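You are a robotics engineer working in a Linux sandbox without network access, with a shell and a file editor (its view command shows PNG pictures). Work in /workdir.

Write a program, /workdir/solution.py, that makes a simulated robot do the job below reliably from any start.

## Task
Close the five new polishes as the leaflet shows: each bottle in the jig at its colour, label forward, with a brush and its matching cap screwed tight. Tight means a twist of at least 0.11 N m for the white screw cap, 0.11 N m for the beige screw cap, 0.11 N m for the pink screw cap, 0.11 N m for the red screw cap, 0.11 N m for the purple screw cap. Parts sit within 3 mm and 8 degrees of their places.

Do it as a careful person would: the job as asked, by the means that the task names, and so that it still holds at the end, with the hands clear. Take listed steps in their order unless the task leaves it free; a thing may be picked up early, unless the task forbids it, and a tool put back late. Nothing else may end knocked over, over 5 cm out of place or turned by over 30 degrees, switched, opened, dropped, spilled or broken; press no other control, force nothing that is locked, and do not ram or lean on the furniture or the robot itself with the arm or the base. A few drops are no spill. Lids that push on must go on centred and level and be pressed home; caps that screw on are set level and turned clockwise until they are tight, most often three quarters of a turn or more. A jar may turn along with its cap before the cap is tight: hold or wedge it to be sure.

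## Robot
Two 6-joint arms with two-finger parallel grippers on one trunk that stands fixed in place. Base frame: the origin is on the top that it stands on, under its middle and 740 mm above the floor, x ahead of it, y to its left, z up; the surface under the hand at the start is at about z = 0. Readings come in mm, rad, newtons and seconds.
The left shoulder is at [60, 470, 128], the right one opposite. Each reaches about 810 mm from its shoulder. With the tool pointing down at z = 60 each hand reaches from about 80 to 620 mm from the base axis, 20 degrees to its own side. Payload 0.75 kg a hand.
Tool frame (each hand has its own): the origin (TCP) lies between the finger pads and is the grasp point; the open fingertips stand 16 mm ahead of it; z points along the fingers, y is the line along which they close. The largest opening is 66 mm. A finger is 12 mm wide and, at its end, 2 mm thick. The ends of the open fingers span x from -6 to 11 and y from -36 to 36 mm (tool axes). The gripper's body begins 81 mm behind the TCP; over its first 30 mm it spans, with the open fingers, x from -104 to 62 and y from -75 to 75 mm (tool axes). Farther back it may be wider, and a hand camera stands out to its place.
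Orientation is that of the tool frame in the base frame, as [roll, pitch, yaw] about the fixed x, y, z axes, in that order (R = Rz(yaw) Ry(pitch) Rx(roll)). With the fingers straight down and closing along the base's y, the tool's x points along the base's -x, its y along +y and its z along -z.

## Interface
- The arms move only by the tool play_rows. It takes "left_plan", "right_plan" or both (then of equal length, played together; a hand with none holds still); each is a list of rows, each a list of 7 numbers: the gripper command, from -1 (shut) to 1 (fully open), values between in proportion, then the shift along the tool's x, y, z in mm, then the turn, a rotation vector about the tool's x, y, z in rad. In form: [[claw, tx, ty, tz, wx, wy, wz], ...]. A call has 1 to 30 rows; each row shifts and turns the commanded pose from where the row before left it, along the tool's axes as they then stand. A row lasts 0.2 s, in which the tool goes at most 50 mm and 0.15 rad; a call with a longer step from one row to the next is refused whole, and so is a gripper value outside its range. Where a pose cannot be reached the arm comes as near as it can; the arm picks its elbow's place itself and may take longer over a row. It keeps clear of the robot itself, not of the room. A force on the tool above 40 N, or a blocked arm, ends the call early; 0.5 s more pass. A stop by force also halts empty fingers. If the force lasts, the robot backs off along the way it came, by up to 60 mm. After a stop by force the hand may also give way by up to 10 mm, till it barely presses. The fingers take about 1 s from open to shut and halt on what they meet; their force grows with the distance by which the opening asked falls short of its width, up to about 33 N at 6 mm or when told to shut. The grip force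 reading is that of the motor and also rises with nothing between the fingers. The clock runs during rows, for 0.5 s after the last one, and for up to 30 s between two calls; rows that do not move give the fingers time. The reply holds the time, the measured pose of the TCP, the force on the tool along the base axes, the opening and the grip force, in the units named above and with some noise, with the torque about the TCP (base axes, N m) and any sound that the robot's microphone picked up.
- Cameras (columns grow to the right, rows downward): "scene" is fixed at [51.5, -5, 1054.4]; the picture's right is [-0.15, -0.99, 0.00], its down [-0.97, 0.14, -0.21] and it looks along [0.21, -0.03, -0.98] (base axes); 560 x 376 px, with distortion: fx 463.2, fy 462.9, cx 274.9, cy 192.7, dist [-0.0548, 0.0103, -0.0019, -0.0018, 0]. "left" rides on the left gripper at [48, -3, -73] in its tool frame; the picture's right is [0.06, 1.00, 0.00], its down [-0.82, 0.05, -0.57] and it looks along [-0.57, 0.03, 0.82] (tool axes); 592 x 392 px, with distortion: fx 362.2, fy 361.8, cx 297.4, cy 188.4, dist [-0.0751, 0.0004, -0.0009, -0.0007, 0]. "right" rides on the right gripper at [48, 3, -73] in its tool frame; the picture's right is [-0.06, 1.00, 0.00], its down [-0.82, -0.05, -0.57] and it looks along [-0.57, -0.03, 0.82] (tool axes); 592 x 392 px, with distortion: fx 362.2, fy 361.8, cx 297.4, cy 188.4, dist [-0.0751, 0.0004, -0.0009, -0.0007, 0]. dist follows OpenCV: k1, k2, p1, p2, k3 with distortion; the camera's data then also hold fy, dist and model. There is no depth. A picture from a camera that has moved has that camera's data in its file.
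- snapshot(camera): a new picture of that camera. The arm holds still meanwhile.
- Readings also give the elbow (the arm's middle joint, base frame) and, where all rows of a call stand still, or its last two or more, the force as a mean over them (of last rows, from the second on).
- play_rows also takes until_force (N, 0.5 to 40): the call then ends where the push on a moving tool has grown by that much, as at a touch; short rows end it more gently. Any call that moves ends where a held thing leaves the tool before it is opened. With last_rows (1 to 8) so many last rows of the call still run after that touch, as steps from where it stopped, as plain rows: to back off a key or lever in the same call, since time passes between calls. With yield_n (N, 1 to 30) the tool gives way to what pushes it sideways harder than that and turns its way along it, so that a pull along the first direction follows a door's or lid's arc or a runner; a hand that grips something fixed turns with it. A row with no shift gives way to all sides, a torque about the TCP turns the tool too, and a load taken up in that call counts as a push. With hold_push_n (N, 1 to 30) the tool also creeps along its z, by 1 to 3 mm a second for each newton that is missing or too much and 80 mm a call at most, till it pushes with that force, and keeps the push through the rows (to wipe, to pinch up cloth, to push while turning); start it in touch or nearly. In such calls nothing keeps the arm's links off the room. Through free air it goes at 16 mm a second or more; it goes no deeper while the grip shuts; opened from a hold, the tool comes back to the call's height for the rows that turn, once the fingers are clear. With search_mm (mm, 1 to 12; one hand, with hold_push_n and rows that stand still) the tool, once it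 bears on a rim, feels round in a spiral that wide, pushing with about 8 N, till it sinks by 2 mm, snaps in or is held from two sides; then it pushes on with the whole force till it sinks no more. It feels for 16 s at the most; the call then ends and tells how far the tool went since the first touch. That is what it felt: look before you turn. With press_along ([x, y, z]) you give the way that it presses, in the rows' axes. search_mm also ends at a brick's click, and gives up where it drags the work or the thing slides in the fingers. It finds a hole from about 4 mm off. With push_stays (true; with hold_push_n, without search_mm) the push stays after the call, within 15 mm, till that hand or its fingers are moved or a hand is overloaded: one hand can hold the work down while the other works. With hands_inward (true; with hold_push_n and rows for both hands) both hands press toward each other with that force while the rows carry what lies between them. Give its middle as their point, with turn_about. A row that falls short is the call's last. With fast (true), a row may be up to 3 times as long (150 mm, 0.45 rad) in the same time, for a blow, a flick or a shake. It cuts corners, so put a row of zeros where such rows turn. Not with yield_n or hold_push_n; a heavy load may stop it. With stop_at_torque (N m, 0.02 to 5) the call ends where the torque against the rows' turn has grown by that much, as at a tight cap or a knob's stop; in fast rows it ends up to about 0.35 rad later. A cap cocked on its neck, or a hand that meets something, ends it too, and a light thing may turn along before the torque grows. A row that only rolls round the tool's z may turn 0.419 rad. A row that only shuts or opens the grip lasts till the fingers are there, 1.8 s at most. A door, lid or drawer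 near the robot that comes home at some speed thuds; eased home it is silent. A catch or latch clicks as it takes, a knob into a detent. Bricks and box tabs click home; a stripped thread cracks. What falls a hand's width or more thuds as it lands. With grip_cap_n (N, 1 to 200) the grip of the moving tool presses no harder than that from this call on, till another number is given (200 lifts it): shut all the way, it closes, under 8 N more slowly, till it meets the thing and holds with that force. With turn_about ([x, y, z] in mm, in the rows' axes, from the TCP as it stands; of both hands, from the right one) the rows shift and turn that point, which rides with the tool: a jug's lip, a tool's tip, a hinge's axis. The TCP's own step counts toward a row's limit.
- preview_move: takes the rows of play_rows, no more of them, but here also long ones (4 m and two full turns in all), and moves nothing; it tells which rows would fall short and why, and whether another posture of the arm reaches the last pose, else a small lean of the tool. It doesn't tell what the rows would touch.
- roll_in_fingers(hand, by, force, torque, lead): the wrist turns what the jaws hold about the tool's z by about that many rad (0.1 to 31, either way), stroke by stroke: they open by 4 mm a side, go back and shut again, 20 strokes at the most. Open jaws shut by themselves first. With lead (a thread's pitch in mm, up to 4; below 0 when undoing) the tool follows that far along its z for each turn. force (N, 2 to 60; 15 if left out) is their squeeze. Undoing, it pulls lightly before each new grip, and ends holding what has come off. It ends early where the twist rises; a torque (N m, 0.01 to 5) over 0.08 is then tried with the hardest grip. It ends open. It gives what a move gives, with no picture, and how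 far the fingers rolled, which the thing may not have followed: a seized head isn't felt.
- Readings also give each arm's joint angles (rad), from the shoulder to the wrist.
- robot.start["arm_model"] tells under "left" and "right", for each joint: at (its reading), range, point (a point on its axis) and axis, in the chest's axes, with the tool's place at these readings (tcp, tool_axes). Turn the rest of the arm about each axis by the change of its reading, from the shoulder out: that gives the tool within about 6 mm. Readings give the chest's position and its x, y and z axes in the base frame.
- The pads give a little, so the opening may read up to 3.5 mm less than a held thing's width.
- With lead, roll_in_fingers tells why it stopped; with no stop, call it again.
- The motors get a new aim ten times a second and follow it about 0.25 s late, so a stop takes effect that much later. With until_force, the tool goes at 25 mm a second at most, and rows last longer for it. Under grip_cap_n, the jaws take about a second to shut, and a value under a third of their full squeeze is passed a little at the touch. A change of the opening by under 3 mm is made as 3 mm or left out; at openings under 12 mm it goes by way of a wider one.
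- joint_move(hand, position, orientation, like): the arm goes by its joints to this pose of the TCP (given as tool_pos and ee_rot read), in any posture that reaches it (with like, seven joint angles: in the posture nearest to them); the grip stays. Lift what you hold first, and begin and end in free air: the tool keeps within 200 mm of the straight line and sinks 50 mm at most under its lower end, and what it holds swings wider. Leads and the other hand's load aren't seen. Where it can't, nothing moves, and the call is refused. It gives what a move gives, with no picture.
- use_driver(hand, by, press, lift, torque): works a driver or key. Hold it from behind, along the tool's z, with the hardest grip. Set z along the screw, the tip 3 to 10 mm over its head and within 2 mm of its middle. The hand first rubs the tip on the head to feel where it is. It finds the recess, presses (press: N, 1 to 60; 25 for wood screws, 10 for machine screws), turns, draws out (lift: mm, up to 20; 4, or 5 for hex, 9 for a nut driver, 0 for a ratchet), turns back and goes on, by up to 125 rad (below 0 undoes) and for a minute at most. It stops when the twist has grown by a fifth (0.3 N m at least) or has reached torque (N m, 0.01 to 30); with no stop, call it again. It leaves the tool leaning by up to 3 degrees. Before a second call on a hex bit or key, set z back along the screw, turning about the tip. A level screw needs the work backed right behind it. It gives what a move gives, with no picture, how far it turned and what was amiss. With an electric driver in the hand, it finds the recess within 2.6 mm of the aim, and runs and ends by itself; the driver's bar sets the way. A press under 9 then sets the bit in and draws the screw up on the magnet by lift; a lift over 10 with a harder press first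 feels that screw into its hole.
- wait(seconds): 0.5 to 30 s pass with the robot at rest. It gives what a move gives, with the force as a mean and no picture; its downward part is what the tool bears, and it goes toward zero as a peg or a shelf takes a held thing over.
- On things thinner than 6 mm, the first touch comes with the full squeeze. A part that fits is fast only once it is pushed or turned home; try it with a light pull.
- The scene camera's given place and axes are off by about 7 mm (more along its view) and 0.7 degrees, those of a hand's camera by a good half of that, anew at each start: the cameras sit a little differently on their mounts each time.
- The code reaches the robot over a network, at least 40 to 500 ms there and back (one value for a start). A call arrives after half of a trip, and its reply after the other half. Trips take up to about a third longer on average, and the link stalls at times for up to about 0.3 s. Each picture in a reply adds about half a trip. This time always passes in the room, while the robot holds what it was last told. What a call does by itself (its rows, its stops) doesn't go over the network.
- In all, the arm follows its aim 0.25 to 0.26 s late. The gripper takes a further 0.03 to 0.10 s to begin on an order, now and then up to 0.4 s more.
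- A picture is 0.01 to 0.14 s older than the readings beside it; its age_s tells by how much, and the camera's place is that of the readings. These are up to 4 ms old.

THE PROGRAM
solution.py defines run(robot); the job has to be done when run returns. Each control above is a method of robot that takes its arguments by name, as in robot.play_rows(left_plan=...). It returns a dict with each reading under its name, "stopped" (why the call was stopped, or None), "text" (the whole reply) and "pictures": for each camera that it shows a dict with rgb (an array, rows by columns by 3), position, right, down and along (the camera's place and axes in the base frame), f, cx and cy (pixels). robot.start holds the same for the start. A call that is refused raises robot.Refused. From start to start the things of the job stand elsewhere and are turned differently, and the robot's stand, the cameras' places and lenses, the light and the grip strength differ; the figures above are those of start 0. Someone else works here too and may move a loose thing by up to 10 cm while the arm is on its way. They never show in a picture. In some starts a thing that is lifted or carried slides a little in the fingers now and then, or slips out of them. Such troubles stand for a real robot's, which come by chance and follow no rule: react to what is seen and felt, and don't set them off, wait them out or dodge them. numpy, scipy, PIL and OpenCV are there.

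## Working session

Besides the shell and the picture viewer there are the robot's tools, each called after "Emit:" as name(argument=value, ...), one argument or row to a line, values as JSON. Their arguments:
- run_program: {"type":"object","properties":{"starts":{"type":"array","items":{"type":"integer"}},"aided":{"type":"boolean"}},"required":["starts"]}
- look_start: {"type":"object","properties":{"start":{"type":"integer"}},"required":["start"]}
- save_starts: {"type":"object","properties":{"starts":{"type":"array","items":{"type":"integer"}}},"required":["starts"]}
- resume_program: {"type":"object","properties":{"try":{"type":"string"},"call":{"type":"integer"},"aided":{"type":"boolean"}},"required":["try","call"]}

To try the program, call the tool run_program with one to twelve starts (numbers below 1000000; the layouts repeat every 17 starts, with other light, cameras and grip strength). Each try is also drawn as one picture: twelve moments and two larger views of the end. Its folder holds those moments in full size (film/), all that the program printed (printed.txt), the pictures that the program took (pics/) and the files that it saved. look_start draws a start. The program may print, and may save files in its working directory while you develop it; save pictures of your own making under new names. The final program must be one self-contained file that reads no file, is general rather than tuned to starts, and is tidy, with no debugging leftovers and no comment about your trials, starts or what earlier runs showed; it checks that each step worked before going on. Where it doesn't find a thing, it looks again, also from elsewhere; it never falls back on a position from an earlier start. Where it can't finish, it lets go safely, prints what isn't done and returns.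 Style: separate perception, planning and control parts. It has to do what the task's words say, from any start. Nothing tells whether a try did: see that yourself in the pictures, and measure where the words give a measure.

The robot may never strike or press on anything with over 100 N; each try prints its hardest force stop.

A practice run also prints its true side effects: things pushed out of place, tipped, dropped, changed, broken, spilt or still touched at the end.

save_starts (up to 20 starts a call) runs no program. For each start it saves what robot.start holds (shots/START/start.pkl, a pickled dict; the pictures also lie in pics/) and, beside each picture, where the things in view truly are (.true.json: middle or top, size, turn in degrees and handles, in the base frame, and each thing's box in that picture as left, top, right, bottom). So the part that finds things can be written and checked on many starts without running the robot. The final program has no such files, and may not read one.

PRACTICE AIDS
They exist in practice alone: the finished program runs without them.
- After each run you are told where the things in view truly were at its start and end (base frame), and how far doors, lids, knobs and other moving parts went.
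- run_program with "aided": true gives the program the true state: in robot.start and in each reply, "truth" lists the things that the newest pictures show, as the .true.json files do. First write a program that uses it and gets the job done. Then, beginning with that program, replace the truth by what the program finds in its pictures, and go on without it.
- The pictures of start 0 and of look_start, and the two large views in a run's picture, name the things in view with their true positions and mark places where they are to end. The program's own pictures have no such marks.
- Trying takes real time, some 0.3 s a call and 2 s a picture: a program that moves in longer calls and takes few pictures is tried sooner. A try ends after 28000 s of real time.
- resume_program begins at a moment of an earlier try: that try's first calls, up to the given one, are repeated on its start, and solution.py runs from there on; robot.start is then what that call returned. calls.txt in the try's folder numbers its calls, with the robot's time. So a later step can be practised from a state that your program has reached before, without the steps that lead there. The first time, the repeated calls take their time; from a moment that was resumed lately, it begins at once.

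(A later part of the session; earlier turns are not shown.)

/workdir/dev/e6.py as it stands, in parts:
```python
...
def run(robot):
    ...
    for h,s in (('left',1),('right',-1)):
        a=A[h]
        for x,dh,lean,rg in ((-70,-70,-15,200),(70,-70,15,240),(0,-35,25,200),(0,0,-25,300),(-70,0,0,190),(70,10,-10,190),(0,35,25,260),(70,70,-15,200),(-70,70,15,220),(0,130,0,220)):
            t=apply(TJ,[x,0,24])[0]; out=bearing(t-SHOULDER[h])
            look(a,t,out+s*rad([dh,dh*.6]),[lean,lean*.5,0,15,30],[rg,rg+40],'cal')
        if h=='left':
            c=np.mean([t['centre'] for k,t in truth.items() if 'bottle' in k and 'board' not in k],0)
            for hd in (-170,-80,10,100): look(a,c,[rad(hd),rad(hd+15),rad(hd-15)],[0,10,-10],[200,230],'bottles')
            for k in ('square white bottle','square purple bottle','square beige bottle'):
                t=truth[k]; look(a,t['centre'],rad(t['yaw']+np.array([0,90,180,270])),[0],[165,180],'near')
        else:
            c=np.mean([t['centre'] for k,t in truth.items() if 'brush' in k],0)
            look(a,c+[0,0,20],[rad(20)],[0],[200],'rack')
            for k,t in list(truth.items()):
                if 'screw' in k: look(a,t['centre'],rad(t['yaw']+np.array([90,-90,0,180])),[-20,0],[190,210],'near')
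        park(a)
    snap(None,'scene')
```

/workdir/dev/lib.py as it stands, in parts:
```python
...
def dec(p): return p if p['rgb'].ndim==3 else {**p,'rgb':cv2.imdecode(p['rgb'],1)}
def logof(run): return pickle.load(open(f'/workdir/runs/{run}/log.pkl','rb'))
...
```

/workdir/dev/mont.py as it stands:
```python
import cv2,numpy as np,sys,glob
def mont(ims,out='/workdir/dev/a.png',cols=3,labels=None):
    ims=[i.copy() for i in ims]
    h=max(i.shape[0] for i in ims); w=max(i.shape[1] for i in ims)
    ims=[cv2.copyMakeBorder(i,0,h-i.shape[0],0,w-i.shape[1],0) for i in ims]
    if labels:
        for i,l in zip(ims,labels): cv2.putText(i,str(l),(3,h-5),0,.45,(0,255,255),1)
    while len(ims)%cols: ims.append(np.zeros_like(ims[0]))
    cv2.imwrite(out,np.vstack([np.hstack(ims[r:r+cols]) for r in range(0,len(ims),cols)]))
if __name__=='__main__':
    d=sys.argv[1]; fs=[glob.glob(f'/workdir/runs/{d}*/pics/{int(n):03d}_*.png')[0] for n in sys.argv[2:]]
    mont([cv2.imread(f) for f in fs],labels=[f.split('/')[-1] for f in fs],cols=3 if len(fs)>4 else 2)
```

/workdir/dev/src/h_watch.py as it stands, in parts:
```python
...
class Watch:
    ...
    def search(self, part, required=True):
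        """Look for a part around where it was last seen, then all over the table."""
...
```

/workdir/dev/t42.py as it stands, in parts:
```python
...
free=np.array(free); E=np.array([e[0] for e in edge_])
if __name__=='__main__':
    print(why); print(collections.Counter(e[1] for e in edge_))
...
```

```bash
cd /workdir/dev/src; cat b_shapes.py c_vision.py
```

```text
# ======================================================================================================================
# Shapes: what the things look like
# ======================================================================================================================

# A finger's sections from its tip back: z, least and greatest x, inner and outer face's distance from the gap.
FINGER = np.array([[16.5, -2, 8.5, 0, 2], [0, -9, 12, 2, 9], [-20, -17, 16, 4.5, 19], [-35, -24, 20, 6, 26],
                   [-50, -30, 29, 7, 30], [-60, -26, 25, 7, 30], [-70, -22, 21, 7, 30]])

# An outline is an array of edge samples. A row holds the point, the edge's direction, the normals of the two faces
# that meet there, and 1 where the surface is smooth, so that the edge shows only as a silhouette.
POINT, TANGENT, FACE_A, FACE_B, SMOOTH = slice(0, 3), slice(3, 6), slice(6, 9), slice(9, 12), 12


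def edge(a, b, face_a, face_b, smooth=False, step=2.5):
    count = max(1, round(np.linalg.norm(b - a) / step))
    points = a + (np.arange(count)[:, None] + 0.5) / count * (b - a)
    return np.c_[points, np.tile(np.r_[unit(b - a), face_a, face_b, smooth], (count, 1))]


def circle(radius, z, count=24):
    angle = np.arange(count) * 2 * np.pi / count
    return np.c_[radius * np.cos(angle), radius * np.sin(angle), np.full(count, float(z))]


def rectangle(half_x, half_y, z, rounding=0.0):
    """Corner points, anticlockwise."""
    angle = np.linspace(0, np.pi / 2, 4) if rounding else np.zeros(1)
    return np.array([[sx * (half_x - rounding) + rounding * np.cos(a + k * np.pi / 2),
                      sy * (half_y - rounding) + rounding * np.sin(a + k * np.pi / 2), z]
                     for k, (sx, sy) in enumerate([(1, 1), (-1, 1), (-1, -1), (1, -1)]) for a in angle])


def marking(corners, normal=UP, step=2.5):
    """A closed line on a flat face."""
    return np.vstack([edge(a, b, normal, normal, step=step) for a, b in zip(corners, np.roll(corners, -1, 0))])


def solid(rings, sharp, smooth_sides=True, step=2.5):
    """The edges of a body through these rings, from the bottom up; sharp lists the rings that show as creases."""
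    rings = np.array(rings)
    sides = unit(np.cross(np.roll(rings, -1, 1)[:-1] - rings[:-1], rings[1:] - rings[:-1]))
    faces = np.concatenate([np.broadcast_to(-UP, sides[:1].shape), sides, np.broadcast_to(UP, sides[:1].shape)])
    edges = []
    for i, k in np.ndindex(rings.shape[:2]):
        edges.append(edge(rings[i, k - 1], rings[i, k], faces[i, k - 1], faces[i + 1, k - 1], i not in sharp, step))
        if i:
            edges.append(edge(rings[i - 1, k], rings[i, k], faces[i, k - 1], faces[i, k], smooth_sides, step))
    return np.vstack(edges)


def facing(outline, eyes):
    """Which samples show to eye(s) given in the outline's frame."""
    a, b = (eyes @ outline[:, face].T > (outline[:, POINT] * outline[:, face]).sum(1) for face in (FACE_A, FACE_B))
    return np.where(outline[:, SMOOTH] > 0, a != b, a | b)


# The jig's frame lies on the table under its middle, x along the pockets, the colour dots on the side of -y.
JIG_SIZE = np.array([269.6, 71.8, 24.0])
POCKET_PITCH, POCKET_HALF = 54.0, 16.0
POCKETS = np.array([[(i - 2) * POCKET_PITCH, 6.0, 10.0] for i in range(5)])
DOTS = POCKETS * [1, 0, 0] + [0, -23.0, 24.35]
JIG = np.vstack([marking(rectangle(*JIG_SIZE[:2] / 2, JIG_SIZE[Z], 4), step=4)]
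                + [marking(rectangle(POCKET_HALF, POCKET_HALF, JIG_SIZE[Z]) + pocket * [1, 1, 0]) for pocket in POCKETS]
                + [marking(circle(6.8, 0, 18) + dot) for dot in DOTS])

# The rack's frame lies on the table under its middle, x along its holes; the board that bears it extends toward +y.
RACK_SIZE, BOARD_SIZE, BOARD_MIDDLE = np.array([183.0, 25.4, 53.0]), np.array([200.0, 170.0, 8.0]), np.array([0, 43.0, 0])
BOARD_TOP = BOARD_SIZE[Z]
HOLES = np.array([[(i - 2) * 37.0, 0.0, 12.5] for i in range(5)])
RACK = np.vstack([solid([rectangle(*RACK_SIZE[:2] / 2, z) for z in (BOARD_TOP, RACK_SIZE[Z])], [0, 1], False, step=4),
                  marking(rectangle(*BOARD_SIZE[:2] / 2, BOARD_TOP, 10) + BOARD_MIDDLE, step=10)])

# The leaflet's frame lies at the middle of its foot, x along it; the sheet leans back toward +y.
SHEET, SHEET_SIZE = turn(X, np.radians(60)) @ shift(y=153), np.array([420.0, 306.0])
LEAFLET = np.vstack([marking(apply(SHEET @ shift(y=y), rectangle(half_x, half_y, 0)), SHEET[:3, Z], step=8)
                     for half_x, half_y, y in ((210, 152, 0), (201, 64, -78), (67, 127, -15))])

# A part's frame lies at its lower end as it is to stand, z up. A bottle's label faces -y.
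BOTTLE = np.vstack([
    solid([rectangle(12.2, 12.2, 5, 4), rectangle(12.2, 12.2, 33, 4), rectangle(6, 6, 36.5, 5)], [0, 1], step=2),
    solid([rectangle(14, 14, 0, 4.5), rectangle(14, 14, 35, 4.5), rectangle(7, 7, 38, 6)], [0], step=2),
    solid([circle(6.2, 37.4), circle(6.2, 50.5)], [0, 1], step=2), marking(circle(4.3, 50.5))])
LABEL = shift(0, -14, 23.5) @ turn(X, np.pi / 2)
LABEL_PRINT = ((1, 10.4, 8.5, 0), (-0.8, 7.5, 1.8, 0), (-0.2, 8, 1.1, 5.7), (-0.2, 4, 1.1, -5.5))  # shade, half sizes, y
BRUSH_HEAD = solid([circle(5.7, 40.5), circle(5.7, 49.8), circle(4.8, 51)], [0, 2], step=1.2)
BRUSH = np.vstack([BRUSH_HEAD, solid([circle(r, z, 12) for r, z in ((1, 0), (1.7, 3), (1.7, 12.5), (1.7, 34.5), (3.7, 39.5))],
                                     [0, 2], step=2)])
CAP = solid([circle(r, z, 32) for r, z in ((10.9, 0), (10.9, 30.5), (9.7, 32))], [0, 2], step=2)


COLOURS = ("white", "beige", "pink", "red", "purple")    # in the order of the jig's pockets
WHITE = 0


@dataclass(frozen=True, eq=False)
class Kind:
    """What the parts of one kind have in common."""
    name: str
    outline: np.ndarray
    core: np.ndarray        # points behind which the part shows its colour
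    square: bool
    sections: tuple         # its body from the bottom up: half width, lower and upper height
    rests: tuple            # the ways it can rest: its axis's angle from the vertical (degrees), its middle's height
    pinches: tuple          # where to take it, best first: the height on it, and how far the fingertips go beyond
    leans: tuple            # the angles (degrees) between the fingers and its axis that may be used
    seat: float             # the height of its lower end over the table when it is set in its place
    entry: float            # how far above that it can first meet what takes it

    @property
    def height(self):
        return self.sections[-1][2]

    @property
    def width(self):
        return 2 * max(section[0] for section in self.sections)

    @property
    def middle(self):
        return shift(z=self.height / 2)


def core(radius, zs):
    return np.vstack([circle(radius, z, 4) for z in zs])


BOTTLES = Kind("bottle", BOTTLE, core(9, (8, 19, 30)), square=True, sections=((14, 0, 37), (6.3, 37, 51)),
               rests=((0, 25.5), (90, 14)), pinches=((27, 7), (29, 5)), leans=tuple(range(-50, 51, 10)),
               seat=10.0, entry=14.0)
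BRUSHES = Kind("brush", BRUSH, core(2.5, (43, 48)), square=False, sections=((2, 0, 40.5), (5.7, 40.5, 51)),
               rests=((87, 4.8),), pinches=((47, 4), (48, 3), (45.5, 1)), leans=tuple(range(-95, 96, 5)),
               seat=20.5, entry=40.5)
CAPS = Kind("cap", CAP, core(7, (5, 16, 27)), square=False, sections=((10.9, 0, 32),),
            rests=((0, 16), (90, 10.9), (72, 12)), pinches=((21, 5), (21, 3)), leans=tuple(range(-140, 141, 5)),
            seat=55.0, entry=16.5)
TIGHT_SEAT, THREAD_PITCH = 49.0, 3.0


# ======================================================================================================================
# Perception: pictures and edges
# ======================================================================================================================

# For each of COLOURS: the range of its hue in degrees, that of its strength, and its least brightness.
PALETTE = (((-95, -35), (0.022, 0.11), -0.9), ((-65, -15), (0.11, 0.5), -1.4), ((12, 29), (0.15, 0.62), -1.6),
           ((-10, 12), (0.2, 3.0), -3.0), ((29, 65), (0.12, 1.2), -3.0))


def camera_pose(picture):
    left, _, right = np.linalg.svd(np.column_stack([picture["right"], picture["down"], picture["along"]]))
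    return make_pose(left @ right, picture["position"])


class View:
    """A picture of a hand camera, and the ways to measure in it."""

    DIRECTIONS = 8

    def __init__(self, picture, model, opening):
        self.picture, self.model, self.opening = picture, model, opening
        self.q = backward(model.hand, camera_pose(picture) @ inverse(model.mount))
        self.rgb = cv2.GaussianBlur(picture["rgb"].astype(np.float32) / 255, (0, 0), 0.6)
        self.lab = cv2.cvtColor(self.rgb, cv2.COLOR_RGB2Lab)
        self.edge_maps = {}
        self.update()
        self.colours = self.name_colours(self.tint())

    def update(self):
        """Take the camera's place from the arm's latest calibration, and mask the fingers."""
        self.tool, self.pose = self.model.tool(self.q), self.model.camera(self.q)
        covered = np.zeros(self.rgb.shape[:2], np.uint8)
        for side in (-1, 1):
            sections = self.project(apply(self.tool, finger_points(self.opening, side)[:-2].reshape(-1, 3)))
            for pair in zip(sections.reshape(-1, 4, 2), sections.reshape(-1, 4, 2)[1:]):
                cv2.fillConvexPoly(covered, cv2.convexHull(np.vstack(pair).astype(np.int32)), 1)
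        dark = (self.lab[..., 0] < 0.5 * np.percentile(self.lab[..., 0], 85)).astype(np.uint8)
        self.free = 1 - cv2.dilate(dark & cv2.dilate(covered, np.ones((17, 17))) | cv2.erode(covered, np.ones((21, 21))),
                                   np.ones((5, 5)))

    def tint(self):
        """Each pixel's red and blue against its green, and its brightness: logarithms, zero for the bare table."""
        red, green, blue = np.moveaxis(np.log(cv2.GaussianBlur(self.rgb, (0, 0), 1.2) + 0.02), -1, 0)
        tint = np.stack([red - green, blue - green, green], -1)
        bright = (self.free > 0) & (self.rgb.max(2) < 0.97) & (green > np.percentile(green, 85) - 0.35)
        if bright.sum() > 1000:
            self.model.table_tints.append(np.median(tint[bright], 0))
        return tint - np.median(self.model.table_tints or [np.zeros(3)], 0).astype(np.float32)

    def name_colours(self, tint):
        """For each pixel, the index of its colour among COLOURS, or -1."""
        strength = np.hypot(tint[..., 0], tint[..., 1])
        hue = np.degrees(np.arctan2(tint[..., 1], tint[..., 0]))
        colours = np.full(hue.shape, -1, np.int16)
        for index, (hues, strengths, darkest) in enumerate(PALETTE):
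            colours[(hue > hues[0]) & (hue <= hues[1]) & (strength > strengths[0]) & (strength <= strengths[1])
                    & (tint[..., 2] > darkest) & (self.free > 0)] = index
        return colours

    @property
    def eye(self):
        return self.pose[:3, 3]

    def hide(self, hull):
        """Leave a region of the picture out of further measurements."""
        cv2.polylines(cv2.fillConvexPoly(self.free, hull, 0), [hull], True, 0, 7)

    def project(self, points):
        picture = self.picture
        local = (points - self.eye) @ self.pose[:3, :3]
        x, y = (np.clip(local[..., i] / np.maximum(local[..., Z], 1), -1.5, 1.5) for i in (X, Y))
        k1, k2, p1, p2, k3 = picture["dist"]
        r = np.minimum(x * x + y * y, 2)
        radial = 1 + r * (k1 + r * (k2 + r * k3))
        return np.stack([picture["f"] * (x * radial + 2 * p1 * x * y + p2 * (r + 2 * x * x)) + picture["cx"],
                         picture["fy"] * (y * radial + p1 * (r + 2 * y * y) + 2 * p2 * x * y) + picture["cy"]], -1)

    def on_level(self, pixels, z):
        """Where the rays of these pixels meet the height z."""
        picture = self.picture
        matrix = np.array([[picture["f"], 0, picture["cx"]], [0, picture["fy"], picture["cy"]], [0, 0, 1]])
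        flat = cv2.undistortPoints(np.reshape(pixels, (-1, 1, 2)).astype(float), matrix, np.array(picture["dist"], float))
        rays = np.c_[flat[:, 0], np.ones(len(flat))] @ self.pose[:3, :3].T
        return self.eye + rays * ((z - self.pose[Z, 3]) / np.minimum(rays[:, Z], -0.05))[:, None]

    def scale(self, points):
        """Pixels for each mm at these points."""
        return self.picture["f"] / np.maximum((points - self.eye) @ self.pose[:3, Z], 1)

    @staticmethod
    def sample(image, pixels, mode=cv2.INTER_LINEAR):
        rows = pixels.reshape(len(pixels), -1, 2).astype(np.float32)
        return cv2.remap(image, rows, None, mode).reshape(pixels.shape[:-1] + image.shape[2:])

    def shows(self, points):
        """Which points lie in the picture, clear of the fingers."""
        return self.sample(self.free, self.project(points), cv2.INTER_NEAREST) > 0

    def colour_at(self, points):
        return self.sample(self.colours + 1, self.project(points), cv2.INTER_NEAREST) - 1

    def nearest_edges(self, points, tangents, spread):
        """For edge samples: their pixels and normals, the way to the edges near them, their weight, and which show."""
        pixels = self.project(points)
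        along = unit(self.project(points + 0.1 * tangents) - pixels)
        across = along[:, ::-1] * [-1, 1]
        reach = np.ceil(2.5 * spread + 2)
        steps = np.arange(-reach, reach + 0.01, 0.5)
        strip = (pixels[:, None, None] + steps[:, None, None] * across[:, None, None]
                 + np.array([[-1.5], [0], [1.5]]) * along[:, None, None])
        profile = self.sample(self.lab, strip).mean(2)
        clear = self.sample(self.free, strip, cv2.INTER_NEAREST).min(2) > 0
        slope = np.linalg.norm((profile[:, 2:] - profile[:, :-2]) * [1, 1.3, 1.3], axis=2)
        before, peak, after = slope[:, :-2], slope[:, 1:-1], slope[:, 2:]
        offsets = steps[2:-2] + 0.25 * (before - after) / np.minimum(before - 2 * peak + after, -1e-6)
        shown = clear[:, len(steps) // 2]
        is_edge = (peak > before) & (peak >= after) & clear[:, :-4] & clear[:, 4:] & shown[:, None]
        weights = is_edge * (peak ** 2 / (peak ** 2 + 2.5 ** 2)) ** 2 * np.exp(-0.5 * np.minimum((offsets / spread) ** 2, 50))
        total = weights.sum(1)
        return pixels, across, (weights * offsets).sum(1) / (total + 1e-9), total / (total + 0.15), shown

    def edge_map(self, tolerance):
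        """For each edge direction and pixel, how surely such an edge lies within the tolerance, less the clutter."""
        if tolerance not in self.edge_maps:
            gx, gy = (cv2.Sobel(self.lab, -1, *order, scale=1 / 8) for order in ((1, 0), (0, 1)))
            tensor = ((gx + 1j * gy) ** 2).sum(2)
            strength = np.abs(tensor) / (np.abs(tensor) + 2.5 ** 2) * cv2.erode(self.free, np.ones((3, 3)))
            maps = []
            for k in range(self.DIRECTIONS):
                agree = np.maximum(np.cos(np.angle(-tensor) - 2 * np.pi * k / self.DIRECTIONS), 0) ** 2
                wide = cv2.dilate(cv2.blur((strength * agree).astype(np.float32), (2, 2)), np.ones((tolerance | 1,) * 2))
                maps.append(cv2.GaussianBlur(wide, (0, 0), tolerance / 3))
            maps = np.array(maps) - 0.7 * cv2.GaussianBlur(np.mean(maps, 0), (0, 0), 2 + tolerance)
            self.edge_maps[tolerance] = maps.astype(np.float16)
        return self.edge_maps[tolerance]


def edge_scores(views, outline, poses, tolerance, unseen=0.15):
    """How well each pose puts the outline on edges of the pictures: quick and coarse, for searching."""
    total, count = np.zeros(len(poses)), np.zeros(len(poses))
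    for view in views:
        index, sample = np.nonzero(facing(outline, apply(inverse(poses), view.eye)[:, 0]))
        points = apply(poses, outline[:, POINT])[index, sample]
        pixels = view.project(points)
        along = view.project(apply(poses, outline[:, POINT] + outline[:, TANGENT])[index, sample]) - pixels
        direction = np.round(bearing(along) / np.pi * View.DIRECTIONS).astype(int) % View.DIRECTIONS
        u, v = np.round(pixels).astype(int).T
        inside = (u >= 0) & (v >= 0) & (u < view.free.shape[1]) & (v < view.free.shape[0])
        u, v = u * inside, v * inside
        shown = inside & (view.free[v, u] > 0)
        total += np.bincount(index, shown * view.edge_map(tolerance)[direction, v, u], len(poses))
        count += np.bincount(index, shown, len(poses))
    return total / (count + unseen * len(outline))


def trust(spread, axes=np.eye(3)):
    """Information matrix of a guess, from its spreads along and (in degrees) about the given axes."""
    both = np.kron(np.eye(2), axes)
    return both @ np.diag(1 / np.r_[spread[:3], np.radians(spread[3:])] ** 2) @ both.T


@dataclass
class Fit:
    pose: np.ndarray
    information: np.ndarray     # what the pictures alone tell about the pose
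    quality: float              # the share of the visible outline that lies on edges
    shown: float                # the share of the outline that is in view


def fit_outline(views, outline, guess, prior, spreads=(5, 3, 2, 1.3, 1)):
    """Move a guessed pose until the outline lies on the pictures' edges, looking ever more narrowly (in pixels)."""
    pose = guess
    for spread in np.repeat(spreads, 3):
        information, pull, weights, facing_count = np.zeros((6, 6)), np.zeros(6), [np.zeros(0)], 1e-9
        for view in views:
            samples = outline[facing(outline, apply(inverse(pose), view.eye)[0])]
            if len(samples):
                points = apply(pose, samples[:, POINT])
                pixels, across, way, weight, shown = view.nearest_edges(points, samples[:, TANGENT] @ pose[:3, :3].T, spread)
                slide = np.stack([((view.project(points + 0.05 * e) - pixels) * across).sum(1) / 0.05 for e in np.eye(3)], 1)
                effect = np.c_[slide, np.cross(points - pose[:3, 3], slide)] / (2 * spread)
                information += (effect.T * weight) @ effect
                pull += (effect.T * weight) @ way / (2 * spread)
                weights.append(weight[shown])
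                facing_count += len(samples)
        pose = nudge(pose, np.linalg.solve(information + prior, pull - prior @ gap(pose, guess)))
    weights = np.concatenate(weights)
    return Fit(pose, information, weights.sum() / (len(weights) + 1e-9), len(weights) / facing_count)
```

```bash
cd /workdir/dev/src; cat d_things.py; cat ../lib.py
```

```text
# ======================================================================================================================
# Perception: finding the things
# ======================================================================================================================

def blobs(view, mask, z, least, most):
    """Middles, at the height z, of the mask's patches whose area in square mm lies within the bounds."""
    mask = cv2.medianBlur(mask.astype(np.uint8) & view.free, 3)
    _, _, stats, middles = cv2.connectedComponentsWithStats(cv2.morphologyEx(mask, cv2.MORPH_CLOSE, np.ones((5, 5))))
    points = view.on_level(np.nan_to_num(middles), z)[1:]
    area = stats[1:, cv2.CC_STAT_AREA] / view.scale(points) ** 2
    return points[(area > least) & (area < most)]


def colour_scores(views, points, poses, colour):
    """For each pose, the share of these points that show in this colour (one index for all, or one for each)."""
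    placed = apply(poses, points)
    agree = sum((view.colour_at(placed) == colour).sum(1) for view in views)
    return agree / (sum(view.shows(placed).sum(1) for view in views) + 0.2 * len(points))


def row_poses(points, places):
    """Level poses that put two neighbours in a row of places on two of the points."""
    pitch = np.linalg.norm(places[1] - places[0])
    return [shift(*(a + b)[:2] / 2) @ turn(Z, bearing(b - a)) @ shift(*-(p + q)[:2] / 2)
            for a, b in itertools.permutations(points, 2) if abs(np.linalg.norm(b - a) / pitch - 1) < 0.15
            for p, q in zip(places, places[1:])]


def on_table(slide, spin):
    """The prior for a thing that is known to lie flat at its height."""
    return trust([slide, slide, 0.3, 0.1, 0.1, spin])


def find_jig(view, near=None):
    """The jig in one picture, by its row of coloured dots, trusting the camera's place only roughly."""
    guesses = row_poses(blobs(view, view.colours > WHITE, DOTS[0, Z], 30, 300), DOTS) + ([] if near is None else [near])
    if not guesses:
        return None
    dots, colours = np.vstack([circle(3, 0, 4) + dot for dot in DOTS[1:]]), np.repeat(np.arange(1, 5), 4)
    scores = edge_scores([view], JIG[::2], np.array(guesses), 7) + colour_scores([view], dots, np.array(guesses), colours)
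    fits = [fit_outline([view], JIG, guesses[i], trust([12, 12, 12, 3, 3, 4]), (7, 5, 3, 2, 1.3, 1))
            for i in np.argsort(-scores)[:3]]
    fits = [fit for fit in fits if fit.quality > 0.6 and fit.shown > 0.35
            and colour_scores([view], dots, fit.pose[None], colours)[0] > 0.4]
    return max(fits, key=lambda fit: fit.quality * (fit.shown + 1), default=None)


def calibrate(sightings, jig):
    """Set the arms' errors so that all sightings (view, jig in the camera's frame, information) agree; return the jig."""
    models = list({view.model: None for view, _, _ in sightings})
    size = len(ArmModel.SPREAD)
    jitter = np.diag([0.35, 0.35, 0.45, 0.002, 0.002, 0.002]) ** 2
    roots = np.array([np.linalg.cholesky(np.linalg.inv(np.linalg.inv(information + 1e-6 * np.eye(6)) + jitter)).T
                      for _, _, information in sightings])
    q, seen = np.array([view.q for view, _, _ in sightings]), np.array([local for _, local, _ in sightings])

    def level(x):
        return shift(*x[-3:-1]) @ turn(Z, x[-1] / 100)

    def misfits(x):
        cameras = np.zeros_like(seen)
        for i, model in enumerate(models):
            model.set_errors(x[i * size:(i + 1) * size] * ArmModel.SPREAD)
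            own = np.array([view.model is model for view, _, _ in sightings])
            cameras[own] = model.camera(q[own])
        return np.einsum("nij,nj->ni", roots, gap(cameras @ seen, level(x)))

    def residuals(x):
        misfit = misfits(x)
        softened = misfit / (1 + (misfit ** 2).sum(1, keepdims=True) / 25) ** 0.35
        return np.r_[softened.ravel(), x[:-3]]

    start = np.r_[np.concatenate([model.errors / ArmModel.SPREAD for model in models]), jig[:2, 3], 100 * bearing(jig[:3, X])]
    solution = least_squares(residuals, start, max_nfev=30).x
    return level(solution), np.linalg.norm(misfits(solution), axis=1)


def find_leaflet(views):
    """The leaflet, by its cream sheet and its frames; it may stand anywhere ahead and face the robot more or less."""
    sheet = apply(SHEET, np.column_stack(grid(np.linspace(-195, 195, 14), np.linspace(-145, 40, 8), [0])))
    around = np.column_stack(grid(np.linspace(-240, 240, 13), [-15], [0]))
    around = np.vstack([around, apply(SHEET, np.column_stack(grid([-225, 225], np.linspace(-140, 0, 4), [0])))])
    best = shift(450) @ turn(Z, -np.pi / 2)
    for reach, angle, count in ((np.array([180, 300]), 0.7, 15), (np.array([30, 45]), 0.1, 9), (np.array([9, 12]), 0.03, 7)):
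        x, y, yaw = grid(*(np.linspace(-r, r, count) for r in (*reach, angle)))
        poses = shift(x, y) @ best @ turn(Z, yaw)
        placed = apply(poses, np.vstack([sheet, around]))
        cream = [np.where(view.shows(placed), view.colour_at(placed) == WHITE, 0.5)
                 - 0.5 for view in views]
        scores = sum(cream) @ np.r_[np.ones(len(sheet)), np.full(len(around), -2.0)]
        best = poses[np.argmax(scores)]
    poses = fit_outline(views, LEAFLET, best, on_table(10, 3), (7, 4, 2)).pose @ shift(np.arange(-90, 91, 4))
    fit = fit_outline(views, LEAFLET, poses[np.argmax(edge_scores(views, LEAFLET, poses, 7))], on_table(10, 3), (4, 2))
    return fit.pose if colour_scores(views, sheet, fit.pose[None], WHITE)[0] > 0.4 else None


def find_rack(views):
    """The black rack, by the row of bright brush heads on it."""
    guesses, heads = [], HOLES + [0, 0, 47]
    for view in views:
        spots = cv2.morphologyEx(np.log(view.rgb[..., 1] + 0.02), cv2.MORPH_TOPHAT, np.ones((35, 35))) > 0.55
        guesses += row_poses(blobs(view, spots & (view.colours <= WHITE), heads[0, Z], 50, 300), heads)
    if not guesses:
        return None
    views = sorted(views, key=lambda view: -view.shows(np.array(guesses)[:, :3, 3]).mean())[:8]
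    scores = edge_scores(views, RACK[::2], np.array(guesses), 7, unseen=1.0)
    fits = [fit_outline(views, RACK, guesses[i], on_table(6, 3), (5, 3, 1.5)) for i in np.argsort(-scores)[:3]]
    best = max(fits, key=lambda fit: fit.quality)
    return best.pose if best.quality > 0.4 else None


@dataclass(eq=False)
class Part:
    """A bottle, brush or cap, and what is known of it."""
    kind: Kind
    colour: int
    pose: np.ndarray = None                     # None while it has not been found
    last: np.ndarray = None                     # where it was last seen, while it is missing
    sunk: float = -1.0                          # up to this height it is hidden in what holds it
    oriented: bool = False                      # whether its label's side, or its mouth's end, is known
    views: list = field(default_factory=list)   # close views of it where it is now
    pocket: int = None                          # where it has been set in
    tight: bool = False

    def __str__(self):
        return "brush" if self.kind is BRUSHES else f"{COLOURS[self.colour]} {self.kind.name}"

    @property
    def middle(self):
        return (self.pose @ self.kind.middle)[:3, 3]

    @property
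    def outline(self):
        return self.kind.outline[self.kind.outline[:, Z] > self.sunk]


def silhouette(view, part, pose):
    return cv2.convexHull(view.project(apply(pose, part.outline[::3, POINT])).astype(np.int32))


def cover(view, part, pose):
    """The part's silhouette in pixels that show, the share of them in its colour, and that share just around it."""
    hull, pace = silhouette(view, part, pose), int(np.clip(2 * view.scale(pose[:3, 3]), 2, 10))
    inside, near, far = (np.zeros(view.free.shape, np.uint8) for _ in range(3))
    for mask, width in ((inside, 1), (near, 2 * pace), (far, 5 * pace)):
        cv2.polylines(cv2.fillConvexPoly(mask, hull, 1), [hull], True, 1, width)
    inside, ring, match = (inside & view.free) > 0, (far & ~near & view.free) > 0, view.colours == part.colour
    return inside.sum(), (match & inside).sum() / (inside.sum() + 1), (match & ring).sum() / (ring.sum() + 1)


def likeness(views, part, fit):
    """How much the pictures look like the part at the fitted pose: near 1 for the part itself, under 0.5 for none."""
    if part.kind is BRUSHES:
        return (fit.quality + 0.15) * min(1.0, fit.shown / 0.4)
    area, fill, spill = np.array([cover(view, part, fit.pose) for view in views]).T
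    fill, spill = (area @ share / (area.sum() + 1) for share in (fill, spill))
    return (fit.quality + 0.3 * fill - spill * (part.sunk < 0)) * min(1.0, fill / 0.25, fit.shown / 0.4)


def best_views(views, point, count):
    """The sharpest few views that show the neighbourhood of a point."""
    around = point + circle(14, 0, 8)
    worth = [view.shows(around).mean() ** 3 * view.scale(point) for view in views]
    return [views[i] for i in np.argsort(worth)[::-1][:count] if worth[i] > 0.1]


def fit_about(views, part, pose, height, prior, spreads):
    """Fit a part, the prior applying to the point at this height on its axis."""
    centred = part.outline - np.r_[0, 0, height, np.zeros(10)]
    fit = fit_outline(views, centred, pose @ shift(z=height), prior, spreads)
    fit.pose = fit.pose @ shift(z=-height)
    return fit


def is_upright(pose):
    return abs(pose[Z, Z]) > 0.95


def refit(views, part, pose, slide=3.0, tilt=0.2):
    """A resting part's pose near the given one, and its likeness. One that lies does not roll."""
    kind = part.kind
    spins = [tilt, tilt, 8 if kind.square else 0.2] if is_upright(pose) else [8, 0.3 if kind.square else 5, 0.2]
    prior = trust([slide] * 3 + spins, pose[:3, :3])
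    prior[Z, Z] += 1 / 1.5 ** 2
    fit = fit_about(views, part, pose, (max(part.sunk, 0) + kind.height) / 2, prior, (3, 2, 1.3, 1))
    return fit.pose, likeness(views, part, fit)


def rest_poses(kind, point):
    """For each way in which a part may rest on the table or a board, its poses with the middle about above the point."""
    for (tilt, height), level in itertools.product(kind.rests, (0.0, BOARD_TOP)):
        span = 2 * np.pi if tilt else np.pi / 2 if kind.square else 0.1
        x, y, yaw = grid(np.arange(-9, 10, 3), np.arange(-9, 10, 3), np.arange(0, span, np.pi / 12))
        middles = shift(point[X] + x, point[Y] + y, level + height) @ turn(Z, yaw) @ turn(Y, np.radians(tilt))
        yield middles @ inverse(kind.middle)


def fit_part(views, part, point):
    """The best pose for a part that rests near the point, and its likeness."""
    views = best_views(views, point, 4)
    if not views:
        return None, 0.0
    guesses = []
    for poses in rest_poses(part.kind, point):
        colouring = colour_scores(views, part.kind.core, poses, part.colour)
        keep = np.argsort(-colouring)[:max(49, len(poses) // 4)]
        scores = edge_scores(views, part.outline[::3], poses[keep], 3) + 0.3 * colouring[keep]
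        guesses.append((scores.max(), poses[keep[np.argmax(scores)]]))
    guesses.sort(key=lambda guess: -guess[0])
    return max((refit(views, part, pose) for _, pose in guesses[:4]), key=lambda found: found[1])


def colour_spots(views, colour):
    """Places where patches of this colour and of a part's size show."""
    points = [point for view in views for point in blobs(view, view.colours == colour, 20.0, 170, 2600)]
    spots = []
    for point in points:
        if all(np.linalg.norm(point - spot) > 14 for spot in spots):
            spots.append(np.median([other for other in points if np.linalg.norm(other - point) < 14], 0))
    return spots


def fit_held(view, part, hold):
    """The pose in the tool frame of a part that was held like this, and its likeness."""
    prior = trust([1.5, 0.7, 1.5, 0.4, 2.5, 0.4], view.tool[:3, :3])
    fit = fit_about([view], part, view.tool @ hold, part.kind.pinches[0][0], prior, (7, 5, 3, 2, 1.3))
    return inverse(view.tool) @ fit.pose, likeness([view], part, fit)


def unhidden(eye, points, obstacles):
    """Whether no obstacle lies between the eye and any of the points."""
    rays = points[:, None] + unit(eye - points)[:, None] * np.arange(4, 110, 4)[:, None]
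    return all(distance(rays, obstacle).min() > 0 for obstacle in obstacles)


def sharpness(eye, face):
    """Pixels for each mm, about, of a flat face (a pose with z pointing out of it) where it is most foreshortened."""
    way = eye - face[:3, 3]
    return 362 * (way @ face[:3, Z]) / (way ** 2).sum(-1)


def label_evidence(view, face):
    """Above zero where a bottle's face shows a bright label with a dark line of text, below zero where it is blank."""
    def detail(image):
        return cv2.GaussianBlur(image, (0, 0), 1.2) - cv2.GaussianBlur(image, (0, 0), 5)

    x, y = np.meshgrid(np.arange(-15, 15.1, 0.5), np.arange(16, -18.1, -0.5))
    label = sum(shade * ((np.abs(x) < half_x) & (np.abs(y - row) < half_y)) for shade, half_x, half_y, row in LABEL_PRINT)
    label = detail(cv2.GaussianBlur(label.astype(np.float32), (0, 0), 1))
    pixels = view.project(apply(face, np.c_[x.ravel(), y.ravel(), 0 * x.ravel()])).reshape(*x.shape, 2)
    seen = detail(np.log(view.sample(view.rgb, pixels)[..., 0] + 0.02))
    match = sum(cv2.matchTemplate(seen[top - 6:bottom + 6, left - 4:right + 4], label[top:bottom, left:right],
                                  cv2.TM_CCOEFF_NORMED) for top, bottom, left, right in ((12, 55, 6, 55), (22, 43, 12, 49)))
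    return (match.max() / 2 - 0.57) / 0.1


def mouth_evidence(view, face):
    """Above zero where a cap's end shows a dark hole, below zero where it is closed."""
    def light(*radii):
        points = apply(face, np.vstack([circle(radius, 0) for radius in radii]))
        return np.median(np.log(view.sample(view.rgb, view.project(points)).sum(1) + 0.03))

    return (light(8.3, 9) - light(1.5, 3, 4.5) - 0.22) / 0.1


def telling_faces(part):
    """The poses that a part might have for all that its outline tells, each with the face that would then be marked."""
    if part.kind is BOTTLES:
        return [(pose, pose @ LABEL) for pose in part.pose @ turn(Z, np.arange(4) * np.pi / 2)]
    return [(pose, pose @ turn(X, np.pi)) for pose in (part.pose, part.pose @ shift(z=CAPS.height) @ turn(Y, np.pi))]


def legibility(part, eye, face, obstacles):
    """From 0 to 1, how well the mark on a face can be made out from there."""
    least = 0.4 if part.kind is BOTTLES else 0.25
    share = np.clip((sharpness(eye, face) - least) / 0.3, 0, 1)
    return share if share > 0 and unhidden(eye, apply(face, rectangle(7, 6, 0)), obstacles) else 0.0


def face_evidence(part, views, obstacles):
    """For each telling face, what the views say for (+) or against (-) its bearing the label or the mouth."""
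    read = label_evidence if part.kind is BOTTLES else mouth_evidence
    evidence = []
    for _, face in telling_faces(part):
        weights = [(view, legibility(part, view.eye, face, obstacles)) for view in views
                   if view.shows(apply(face, rectangle(12, 11, 0, 5))).all()]
        evidence.append(sum(weight * np.clip(read(view, face), -1.6, 1.6) for view, weight in weights if weight))
    return np.clip(evidence, -2, 3)
import glob,pickle,os,sys,time
_src=''.join(open(f).read() for f in sorted(glob.glob('/workdir/dev/src/[a-z]_*.py')) if 'shapes0' not in f)
exec(compile(_src,'sol','exec'))
open('/tmp/sol','w').write(_src)
from mont import mont
np.set_printoptions(precision=2,suppress=True,linewidth=200)
RUNS=['012_start0','012_start15']+[f'013_start{s}' for s in (1,2,4,5,7,9,11,12,13,14,16)]
def rpose(r,h): return make_pose(Rotation.from_euler('xyz',r[h+'_ee_rot']).as_matrix(),r[h+'_tool_pos'])
def say(*a): print(*a)
def dec(p): return p if p['rgb'].ndim==3 else {**p,'rgb':cv2.imdecode(p['rgb'],1)}
def logof(run): return pickle.load(open(f'/workdir/runs/{run}/log.pkl','rb'))
def load(run,cal=True):
    L=logof(run); s=L[0][2]
    M={h:ArmModel(h,inverse(rpose(s,h))@camera_pose(s['pictures'][h])) for h in HANDS}; V=[]; truth={}
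    if cal and os.path.exists(f'/workdir/dev/cal/{run}.pkl'):
        for h,e in pickle.load(open(f'/workdir/dev/cal/{run}.pkl','rb')).items(): M[h].set_errors(e)
    for i,(n,k,r) in enumerate(L):
        if 'left_tool_pos' in r: last=r
        for t in r.get('truth',[]): truth[t['name']+(str(t['centre']) if 'brush' in t['name'] else '')]=t
        if n=='snapshot':
            for h,p in r['pictures'].items():
                if h!='scene': v=View(dec(p),M[h],last[h+'_opening']); v.tag=r.get('tag'); v.truth=r.get('truth'); v.call=i; V.append(v)
    return M,V,truth
def tpose(t,z=None): return shift(t['centre'][0],t['centre'][1],t['foot_top_z'][0] if z is None else z)@turn(Z,np.radians(t['yaw']))
def crop(v,p,half,size=260,outline=None,pose=None,gamma=1,col=(0,255,0)):
    c=v.project(np.array(p,float)); s=size/(2*half*v.scale(np.array(p,float)))
    A=np.array([[s,0,size/2-s*c[0]],[0,s,size/2-s*c[1]]]); im=cv2.warpAffine(v.picture['rgb'][...,::-1],A,(size,size),flags=cv2.INTER_CUBIC)
    if gamma!=1: im=(255*(im/255.)**gamma).astype(np.uint8)
    if outline is not None:
        S=outline[facing(outline,apply(inverse(pose),v.pose[:3,3])[0])]
        for u in v.project(apply(pose,S[:,POINT]))*s+A[:,2]: cv2.circle(im,tuple(np.round(u).astype(int)),0 if size<400 else 1,col,-1)
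    return im
```

```bash
cd /workdir/dev; cat > t45.py <<'E'
from lib import *
import ast,re
def loadrun(run):
    txt=open(f'/workdir/runs/{run}/out.txt').read()
    cal=ast.literal_eval(re.search(r'CAL (.*)',txt).group(1))
    os.makedirs('cal',exist_ok=True); pickle.dump({h:np.array(e) for h,e in cal.items()},open(f'cal/{run}.pkl','wb'))
if __name__=='__main__':
    loadrun('017_start5'); loadrun('017_start0')
    L=logof('017_start5')
    print(L[252][2]['text']); print(L[253][0],L[253][2]['text'][:600])
    ims=[]
    for i,(n,k,r) in enumerate(L):
        if n=='snapshot' and 250<i<285:
            for h,p in r['pictures'].items():
                im=dec(p)['rgb'][...,::-1].copy(); cv2.putText(im,str(i),(5,20),0,0.7,(0,255,0),2); ims.append(im)
                for t in r.get('truth',[]):
                    if 'white bottle' in t['name'] and i in(259,261): print(i,t)
    ims=ims[:9]
    cv2.imwrite('a.png',np.vstack([np.hstack(ims[j:j+3]) for j in range(0,9,3)]))
E
python t45.py
```

```text
t: 443.9
left_tool_pos: [307.6, 221.0, 91.1]
left_ee_rot: [-3.14, -0.003, 1.503]
left_force: [-0.8, 1.1, -0.3]
left_moment: [-0.09, -0.14, -0.02]
left_opening: 0.0
left_grasp_force: 19.7
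left_joint angles: [0.791, 0.077, 0.0, 1.95, -0.003, 1.121, -0.848]
left_elbow: [118.1, 412.1, 423.1]
right_tool_pos: [248.5, -438.6, 216.0]
right_ee_rot: [3.103, -0.002, -3.134]
right_force: [-0.4, 0.2, 1.6]
right_moment: [0.01, 0.0, 0.01]
right_opening: 65.9
right_grasp_force: 0.1
right_joint angles: [0.126, -0.562, 0.0, 2.126, 0.038, 1.576, 0.119]
right_elbow: [-49.0, -484.0, 414.0]
left joints allow a turn about the tool's z of: [2.094, -3.84]
chest position: [-0.1, -0.2, 128.1]
chest axes: [[1.0, 0.0, 0.0], [0.0, 1.0, 0.0], [0.0, 0.0, 1.0]]
stopped in row 6 (left hand): the held thing left the tool; the commanded pose is now the measured one
play_rows t: 445.6
left_tool_pos: [307.5, 221.1, 91.2]
left_ee_rot: [-3.14, -0.003, 1.503]
left_force: [-0.7, 1.8, -0.8]
left_mean force: [-1.38, 1.46, -0.71]
left_moment: [-0.08, -0.13, 0.02]
left_opening: 11.1
left_grasp_force: 0.0
left_joint angles: [0.791, 0.077, 0.0, 1.948, -0.003, 1.121, -0.848]
left_elbow: [118.1, 412.1, 423.1]
right_tool_pos: [248.5, -438.6, 216.0]
right_ee_rot: [3.103, -0.002, -3.134]
right_force: [0.7, 0.7, -0.1]
right_mean force: [0.21, -0.19, 0.08]
right_moment: [0.03, -0.01, 0.05]
right_opening: 65.9
right_grasp_force: 0.0
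right_joint angles: [0.126, -0.562, 0.0, 2.126, 0.0
259 {'name': 'square white bottle', 'centre': [320.0, 257.0, 18.0], 'size': [28.0, 28.0, 51.0], 'yaw': 87.0, 'tilt': 98, 'foot_top_z': [-2.0, 37.0]}
261 {'name': 'square white bottle', 'centre': [320.0, 257.0, 18.0], 'size': [28.0, 28.0, 51.0], 'yaw': 87.0, 'tilt': 98, 'foot_top_z': [-2.0, 37.0]}
```

View /workdir/dev/a.png

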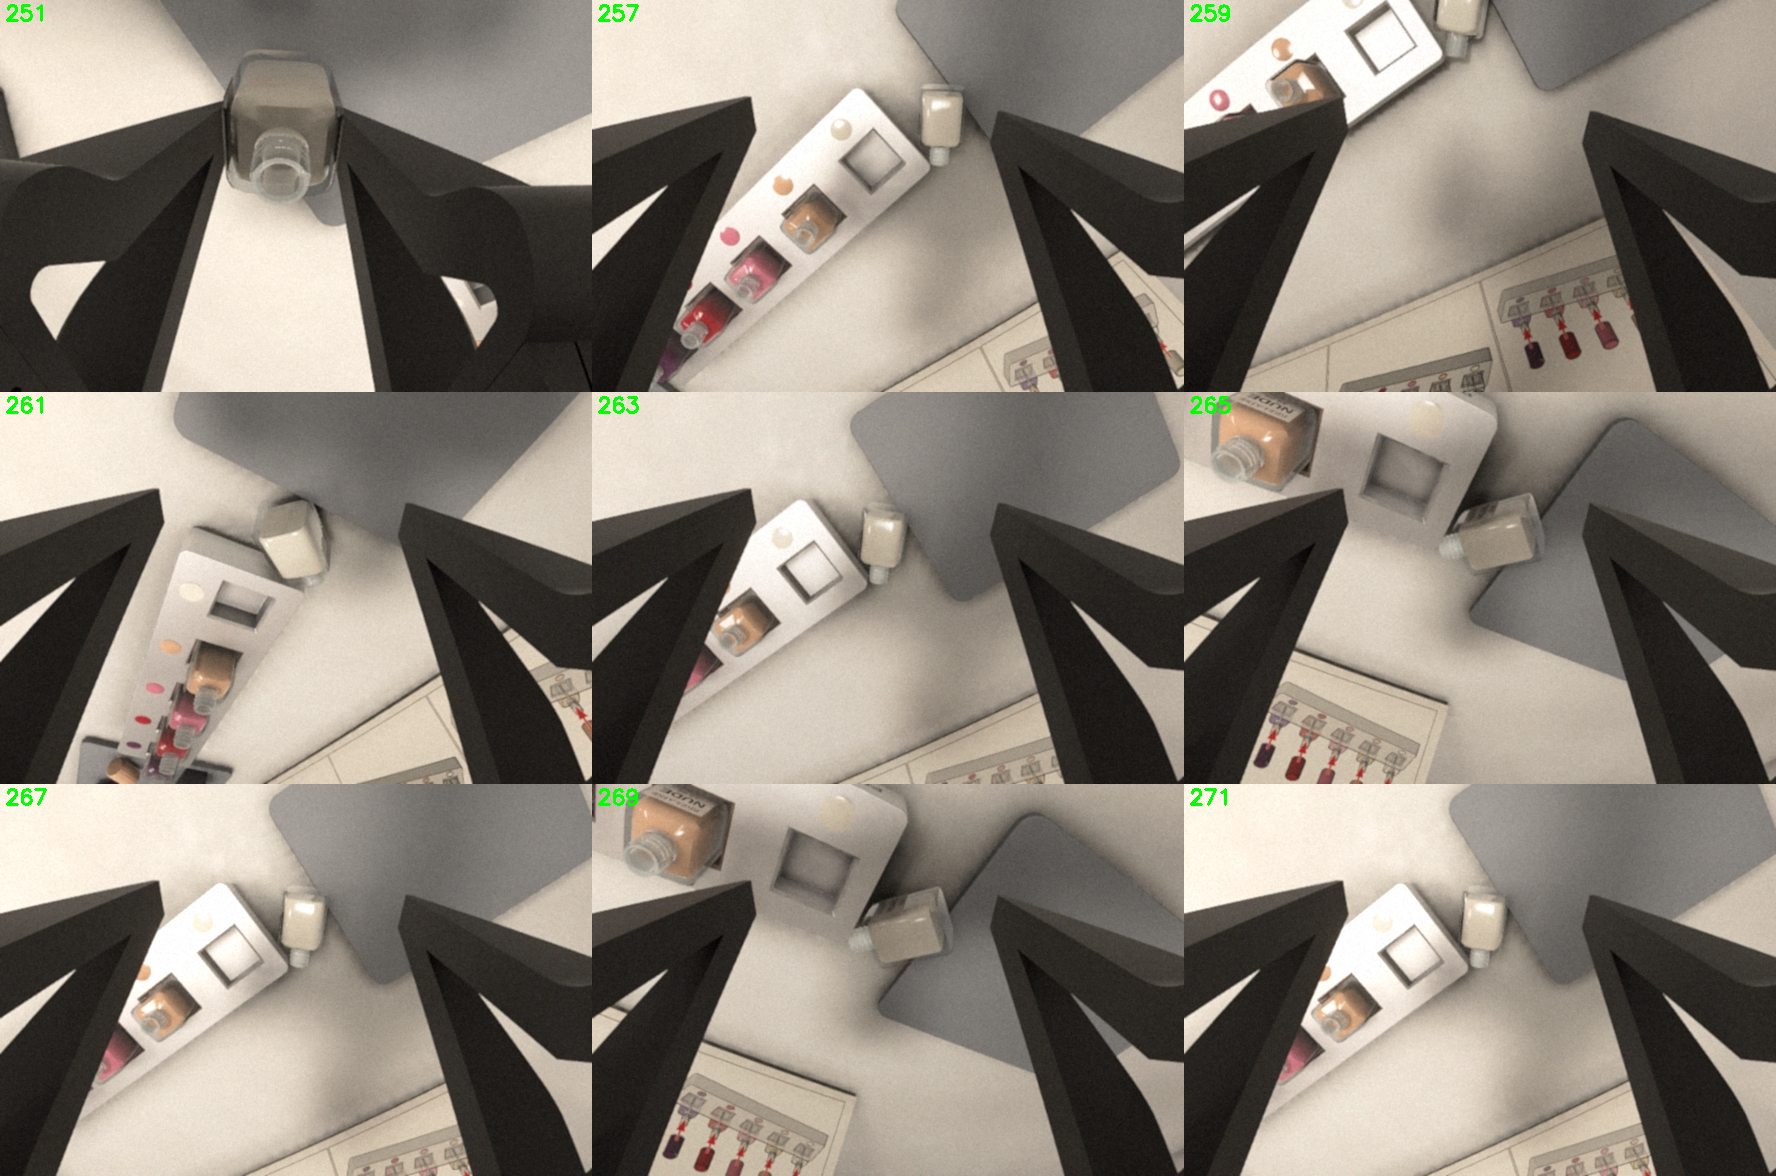

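```bash
cd /workdir/runs; ls -l --time-style=full-iso 017_start0 017_start5 | cut -c30-; ls -l --time-style=full-iso 017_start0/pics | sed -n '2p;$p' | cut -c30-; du -sh 017_start0 ; df -h /workdir | tail -1; grep cpu 017_start5/out.txt; grep "HOLD brush" 017_start0/out.txt | cut -c1-70 | head -40
```

```text
0497 1970-01-01 00:00:00.000000000 +0000 calls.txt
4096 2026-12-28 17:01:45.064792378 +0000 film
6432 1970-01-01 00:00:00.000000000 +0000 film.png
2673 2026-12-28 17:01:04.892790684 +0000 log.pkl
1869 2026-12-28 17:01:04.829944296 +0000 out.txt
0480 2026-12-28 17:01:01.843640890 +0000 pics
 473 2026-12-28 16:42:57.112745681 +0000 printed.txt
1696 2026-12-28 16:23:28.271342711 +0000 solution.py



0525 1970-01-01 00:00:00.000000000 +0000 calls.txt
4096 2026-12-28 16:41:10.876740322 +0000 film
0999 1970-01-01 00:00:00.000000000 +0000 film.png
7385 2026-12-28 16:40:44.928739228 +0000 log.pkl
8983 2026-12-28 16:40:44.874345357 +0000 out.txt
0480 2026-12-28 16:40:37.597812362 +0000 pics
 886 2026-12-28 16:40:41.191046482 +0000 printed.txt
1696 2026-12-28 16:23:28.186761311 +0000 solution.py
73 1970-01-01 00:00:00.000000000 +0000 000_left.json
40 1970-01-01 00:00:00.000000000 +0000 994_right.png
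136M	017_start0
/dev/vda        252G  3.0G   79G   4% /
[495] cpu 133.714366071 MB 661
[311]   HOLD brush [ 0.29 -0.08  0.49 -0.01  0.18  0.  ] 0.41 [-0.0, -
[313]   HOLD brush [ 0.41 -0.02  0.36 -0.07  0.02  0.02] 0.75 [-0.0, -
[315]   HOLD brush [ 0.35  0.02  0.32  0.05  0.2  -0.02] 0.78 [-0.0, -
[317]   HOLD brush [ 0.34  0.01  0.34  0.06  0.22 -0.02] 0.79 [-0.0, -
[321]   HOLD brush [ 0.35 -0.    0.34  0.05  0.22 -0.02] 0.79 [-0.0, -
[354]   HOLD brush [ 0.4  -0.2   0.22  0.    0.35 -0.  ] 0.38 [-0.2546
[356]   HOLD brush [ 0.5   0.09  0.21 -0.1   0.09  0.02] 0.78 [-0.2546
[358]   HOLD brush [ 0.46  0.09  0.49 -0.09  0.06  0.01] 0.82 [-0.2546
[360]   HOLD brush [ 0.46  0.09  0.48 -0.08  0.07  0.01] 0.8 [-0.2546,
[362]   HOLD brush [ 0.49  0.1   0.47 -0.09  0.13  0.02] 0.79 [-0.2546
[393]   HOLD brush [ 0.61 -0.19  0.25  0.04  1.26  0.  ] 0.47 [-0.2588
[395]   HOLD brush [ 0.22 -0.34  0.8   0.   -3.33 -0.  ] 0.64 [-0.2588
[397]   HOLD brush [ 0.56 -0.03  0.15 -0.05  0.48 -0.  ] 0.72 [-0.2588
[399]   HOLD brush [ 0.53 -0.05  0.34 -0.04  0.49  0.  ] 0.74 [-0.2588
[403]   HOLD brush [ 0.55 -0.04  0.16 -0.05  0.49 -0.  ] 0.74 [-0.2588
[436]   HOLD brush [ 0.44 -0.03  0.31  0.    0.54 -0.  ] 0.43 [-0.2588
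[438]   HOLD brush [ 0.38 -0.09  0.73  0.01  0.44  0.  ] 0.65 [-0.2588
[440]   HOLD brush [ 0.43 -0.08  0.45 -0.03  0.47 -0.  ] 0.74 [-0.2588
[442]   HOLD brush [ 0.39 -0.07  0.57 -0.04  0.54  0.  ] 0.74 [-0.2588
[445]   HOLD brush [ 0.43 -0.08  0.43 -0.04  0.54 -0.  ] 0.74 [-0.2588
[477]   HOLD brush [ 0.17 -0.3   0.05  0.05  0.3  -0.  ] 0.49 [-0.0, -
[479]   HOLD brush [ 0.16  0.07  0.05 -0.03  0.35 -0.  ] 0.68 [-0.0, -
[481]   HOLD brush [ 0.16  0.04  0.02 -0.09  0.23 -0.  ] 0.72 [-0.0, -
[483]   HOLD brush [ 0.19  0.11 -0.01 -0.04  0.24 -0.  ] 0.72 [-0.0, -
[487]   HOLD brush [ 0.18  0.15  0.01 -0.03  0.32  0.  ] 0.74 [-0.0, -
```

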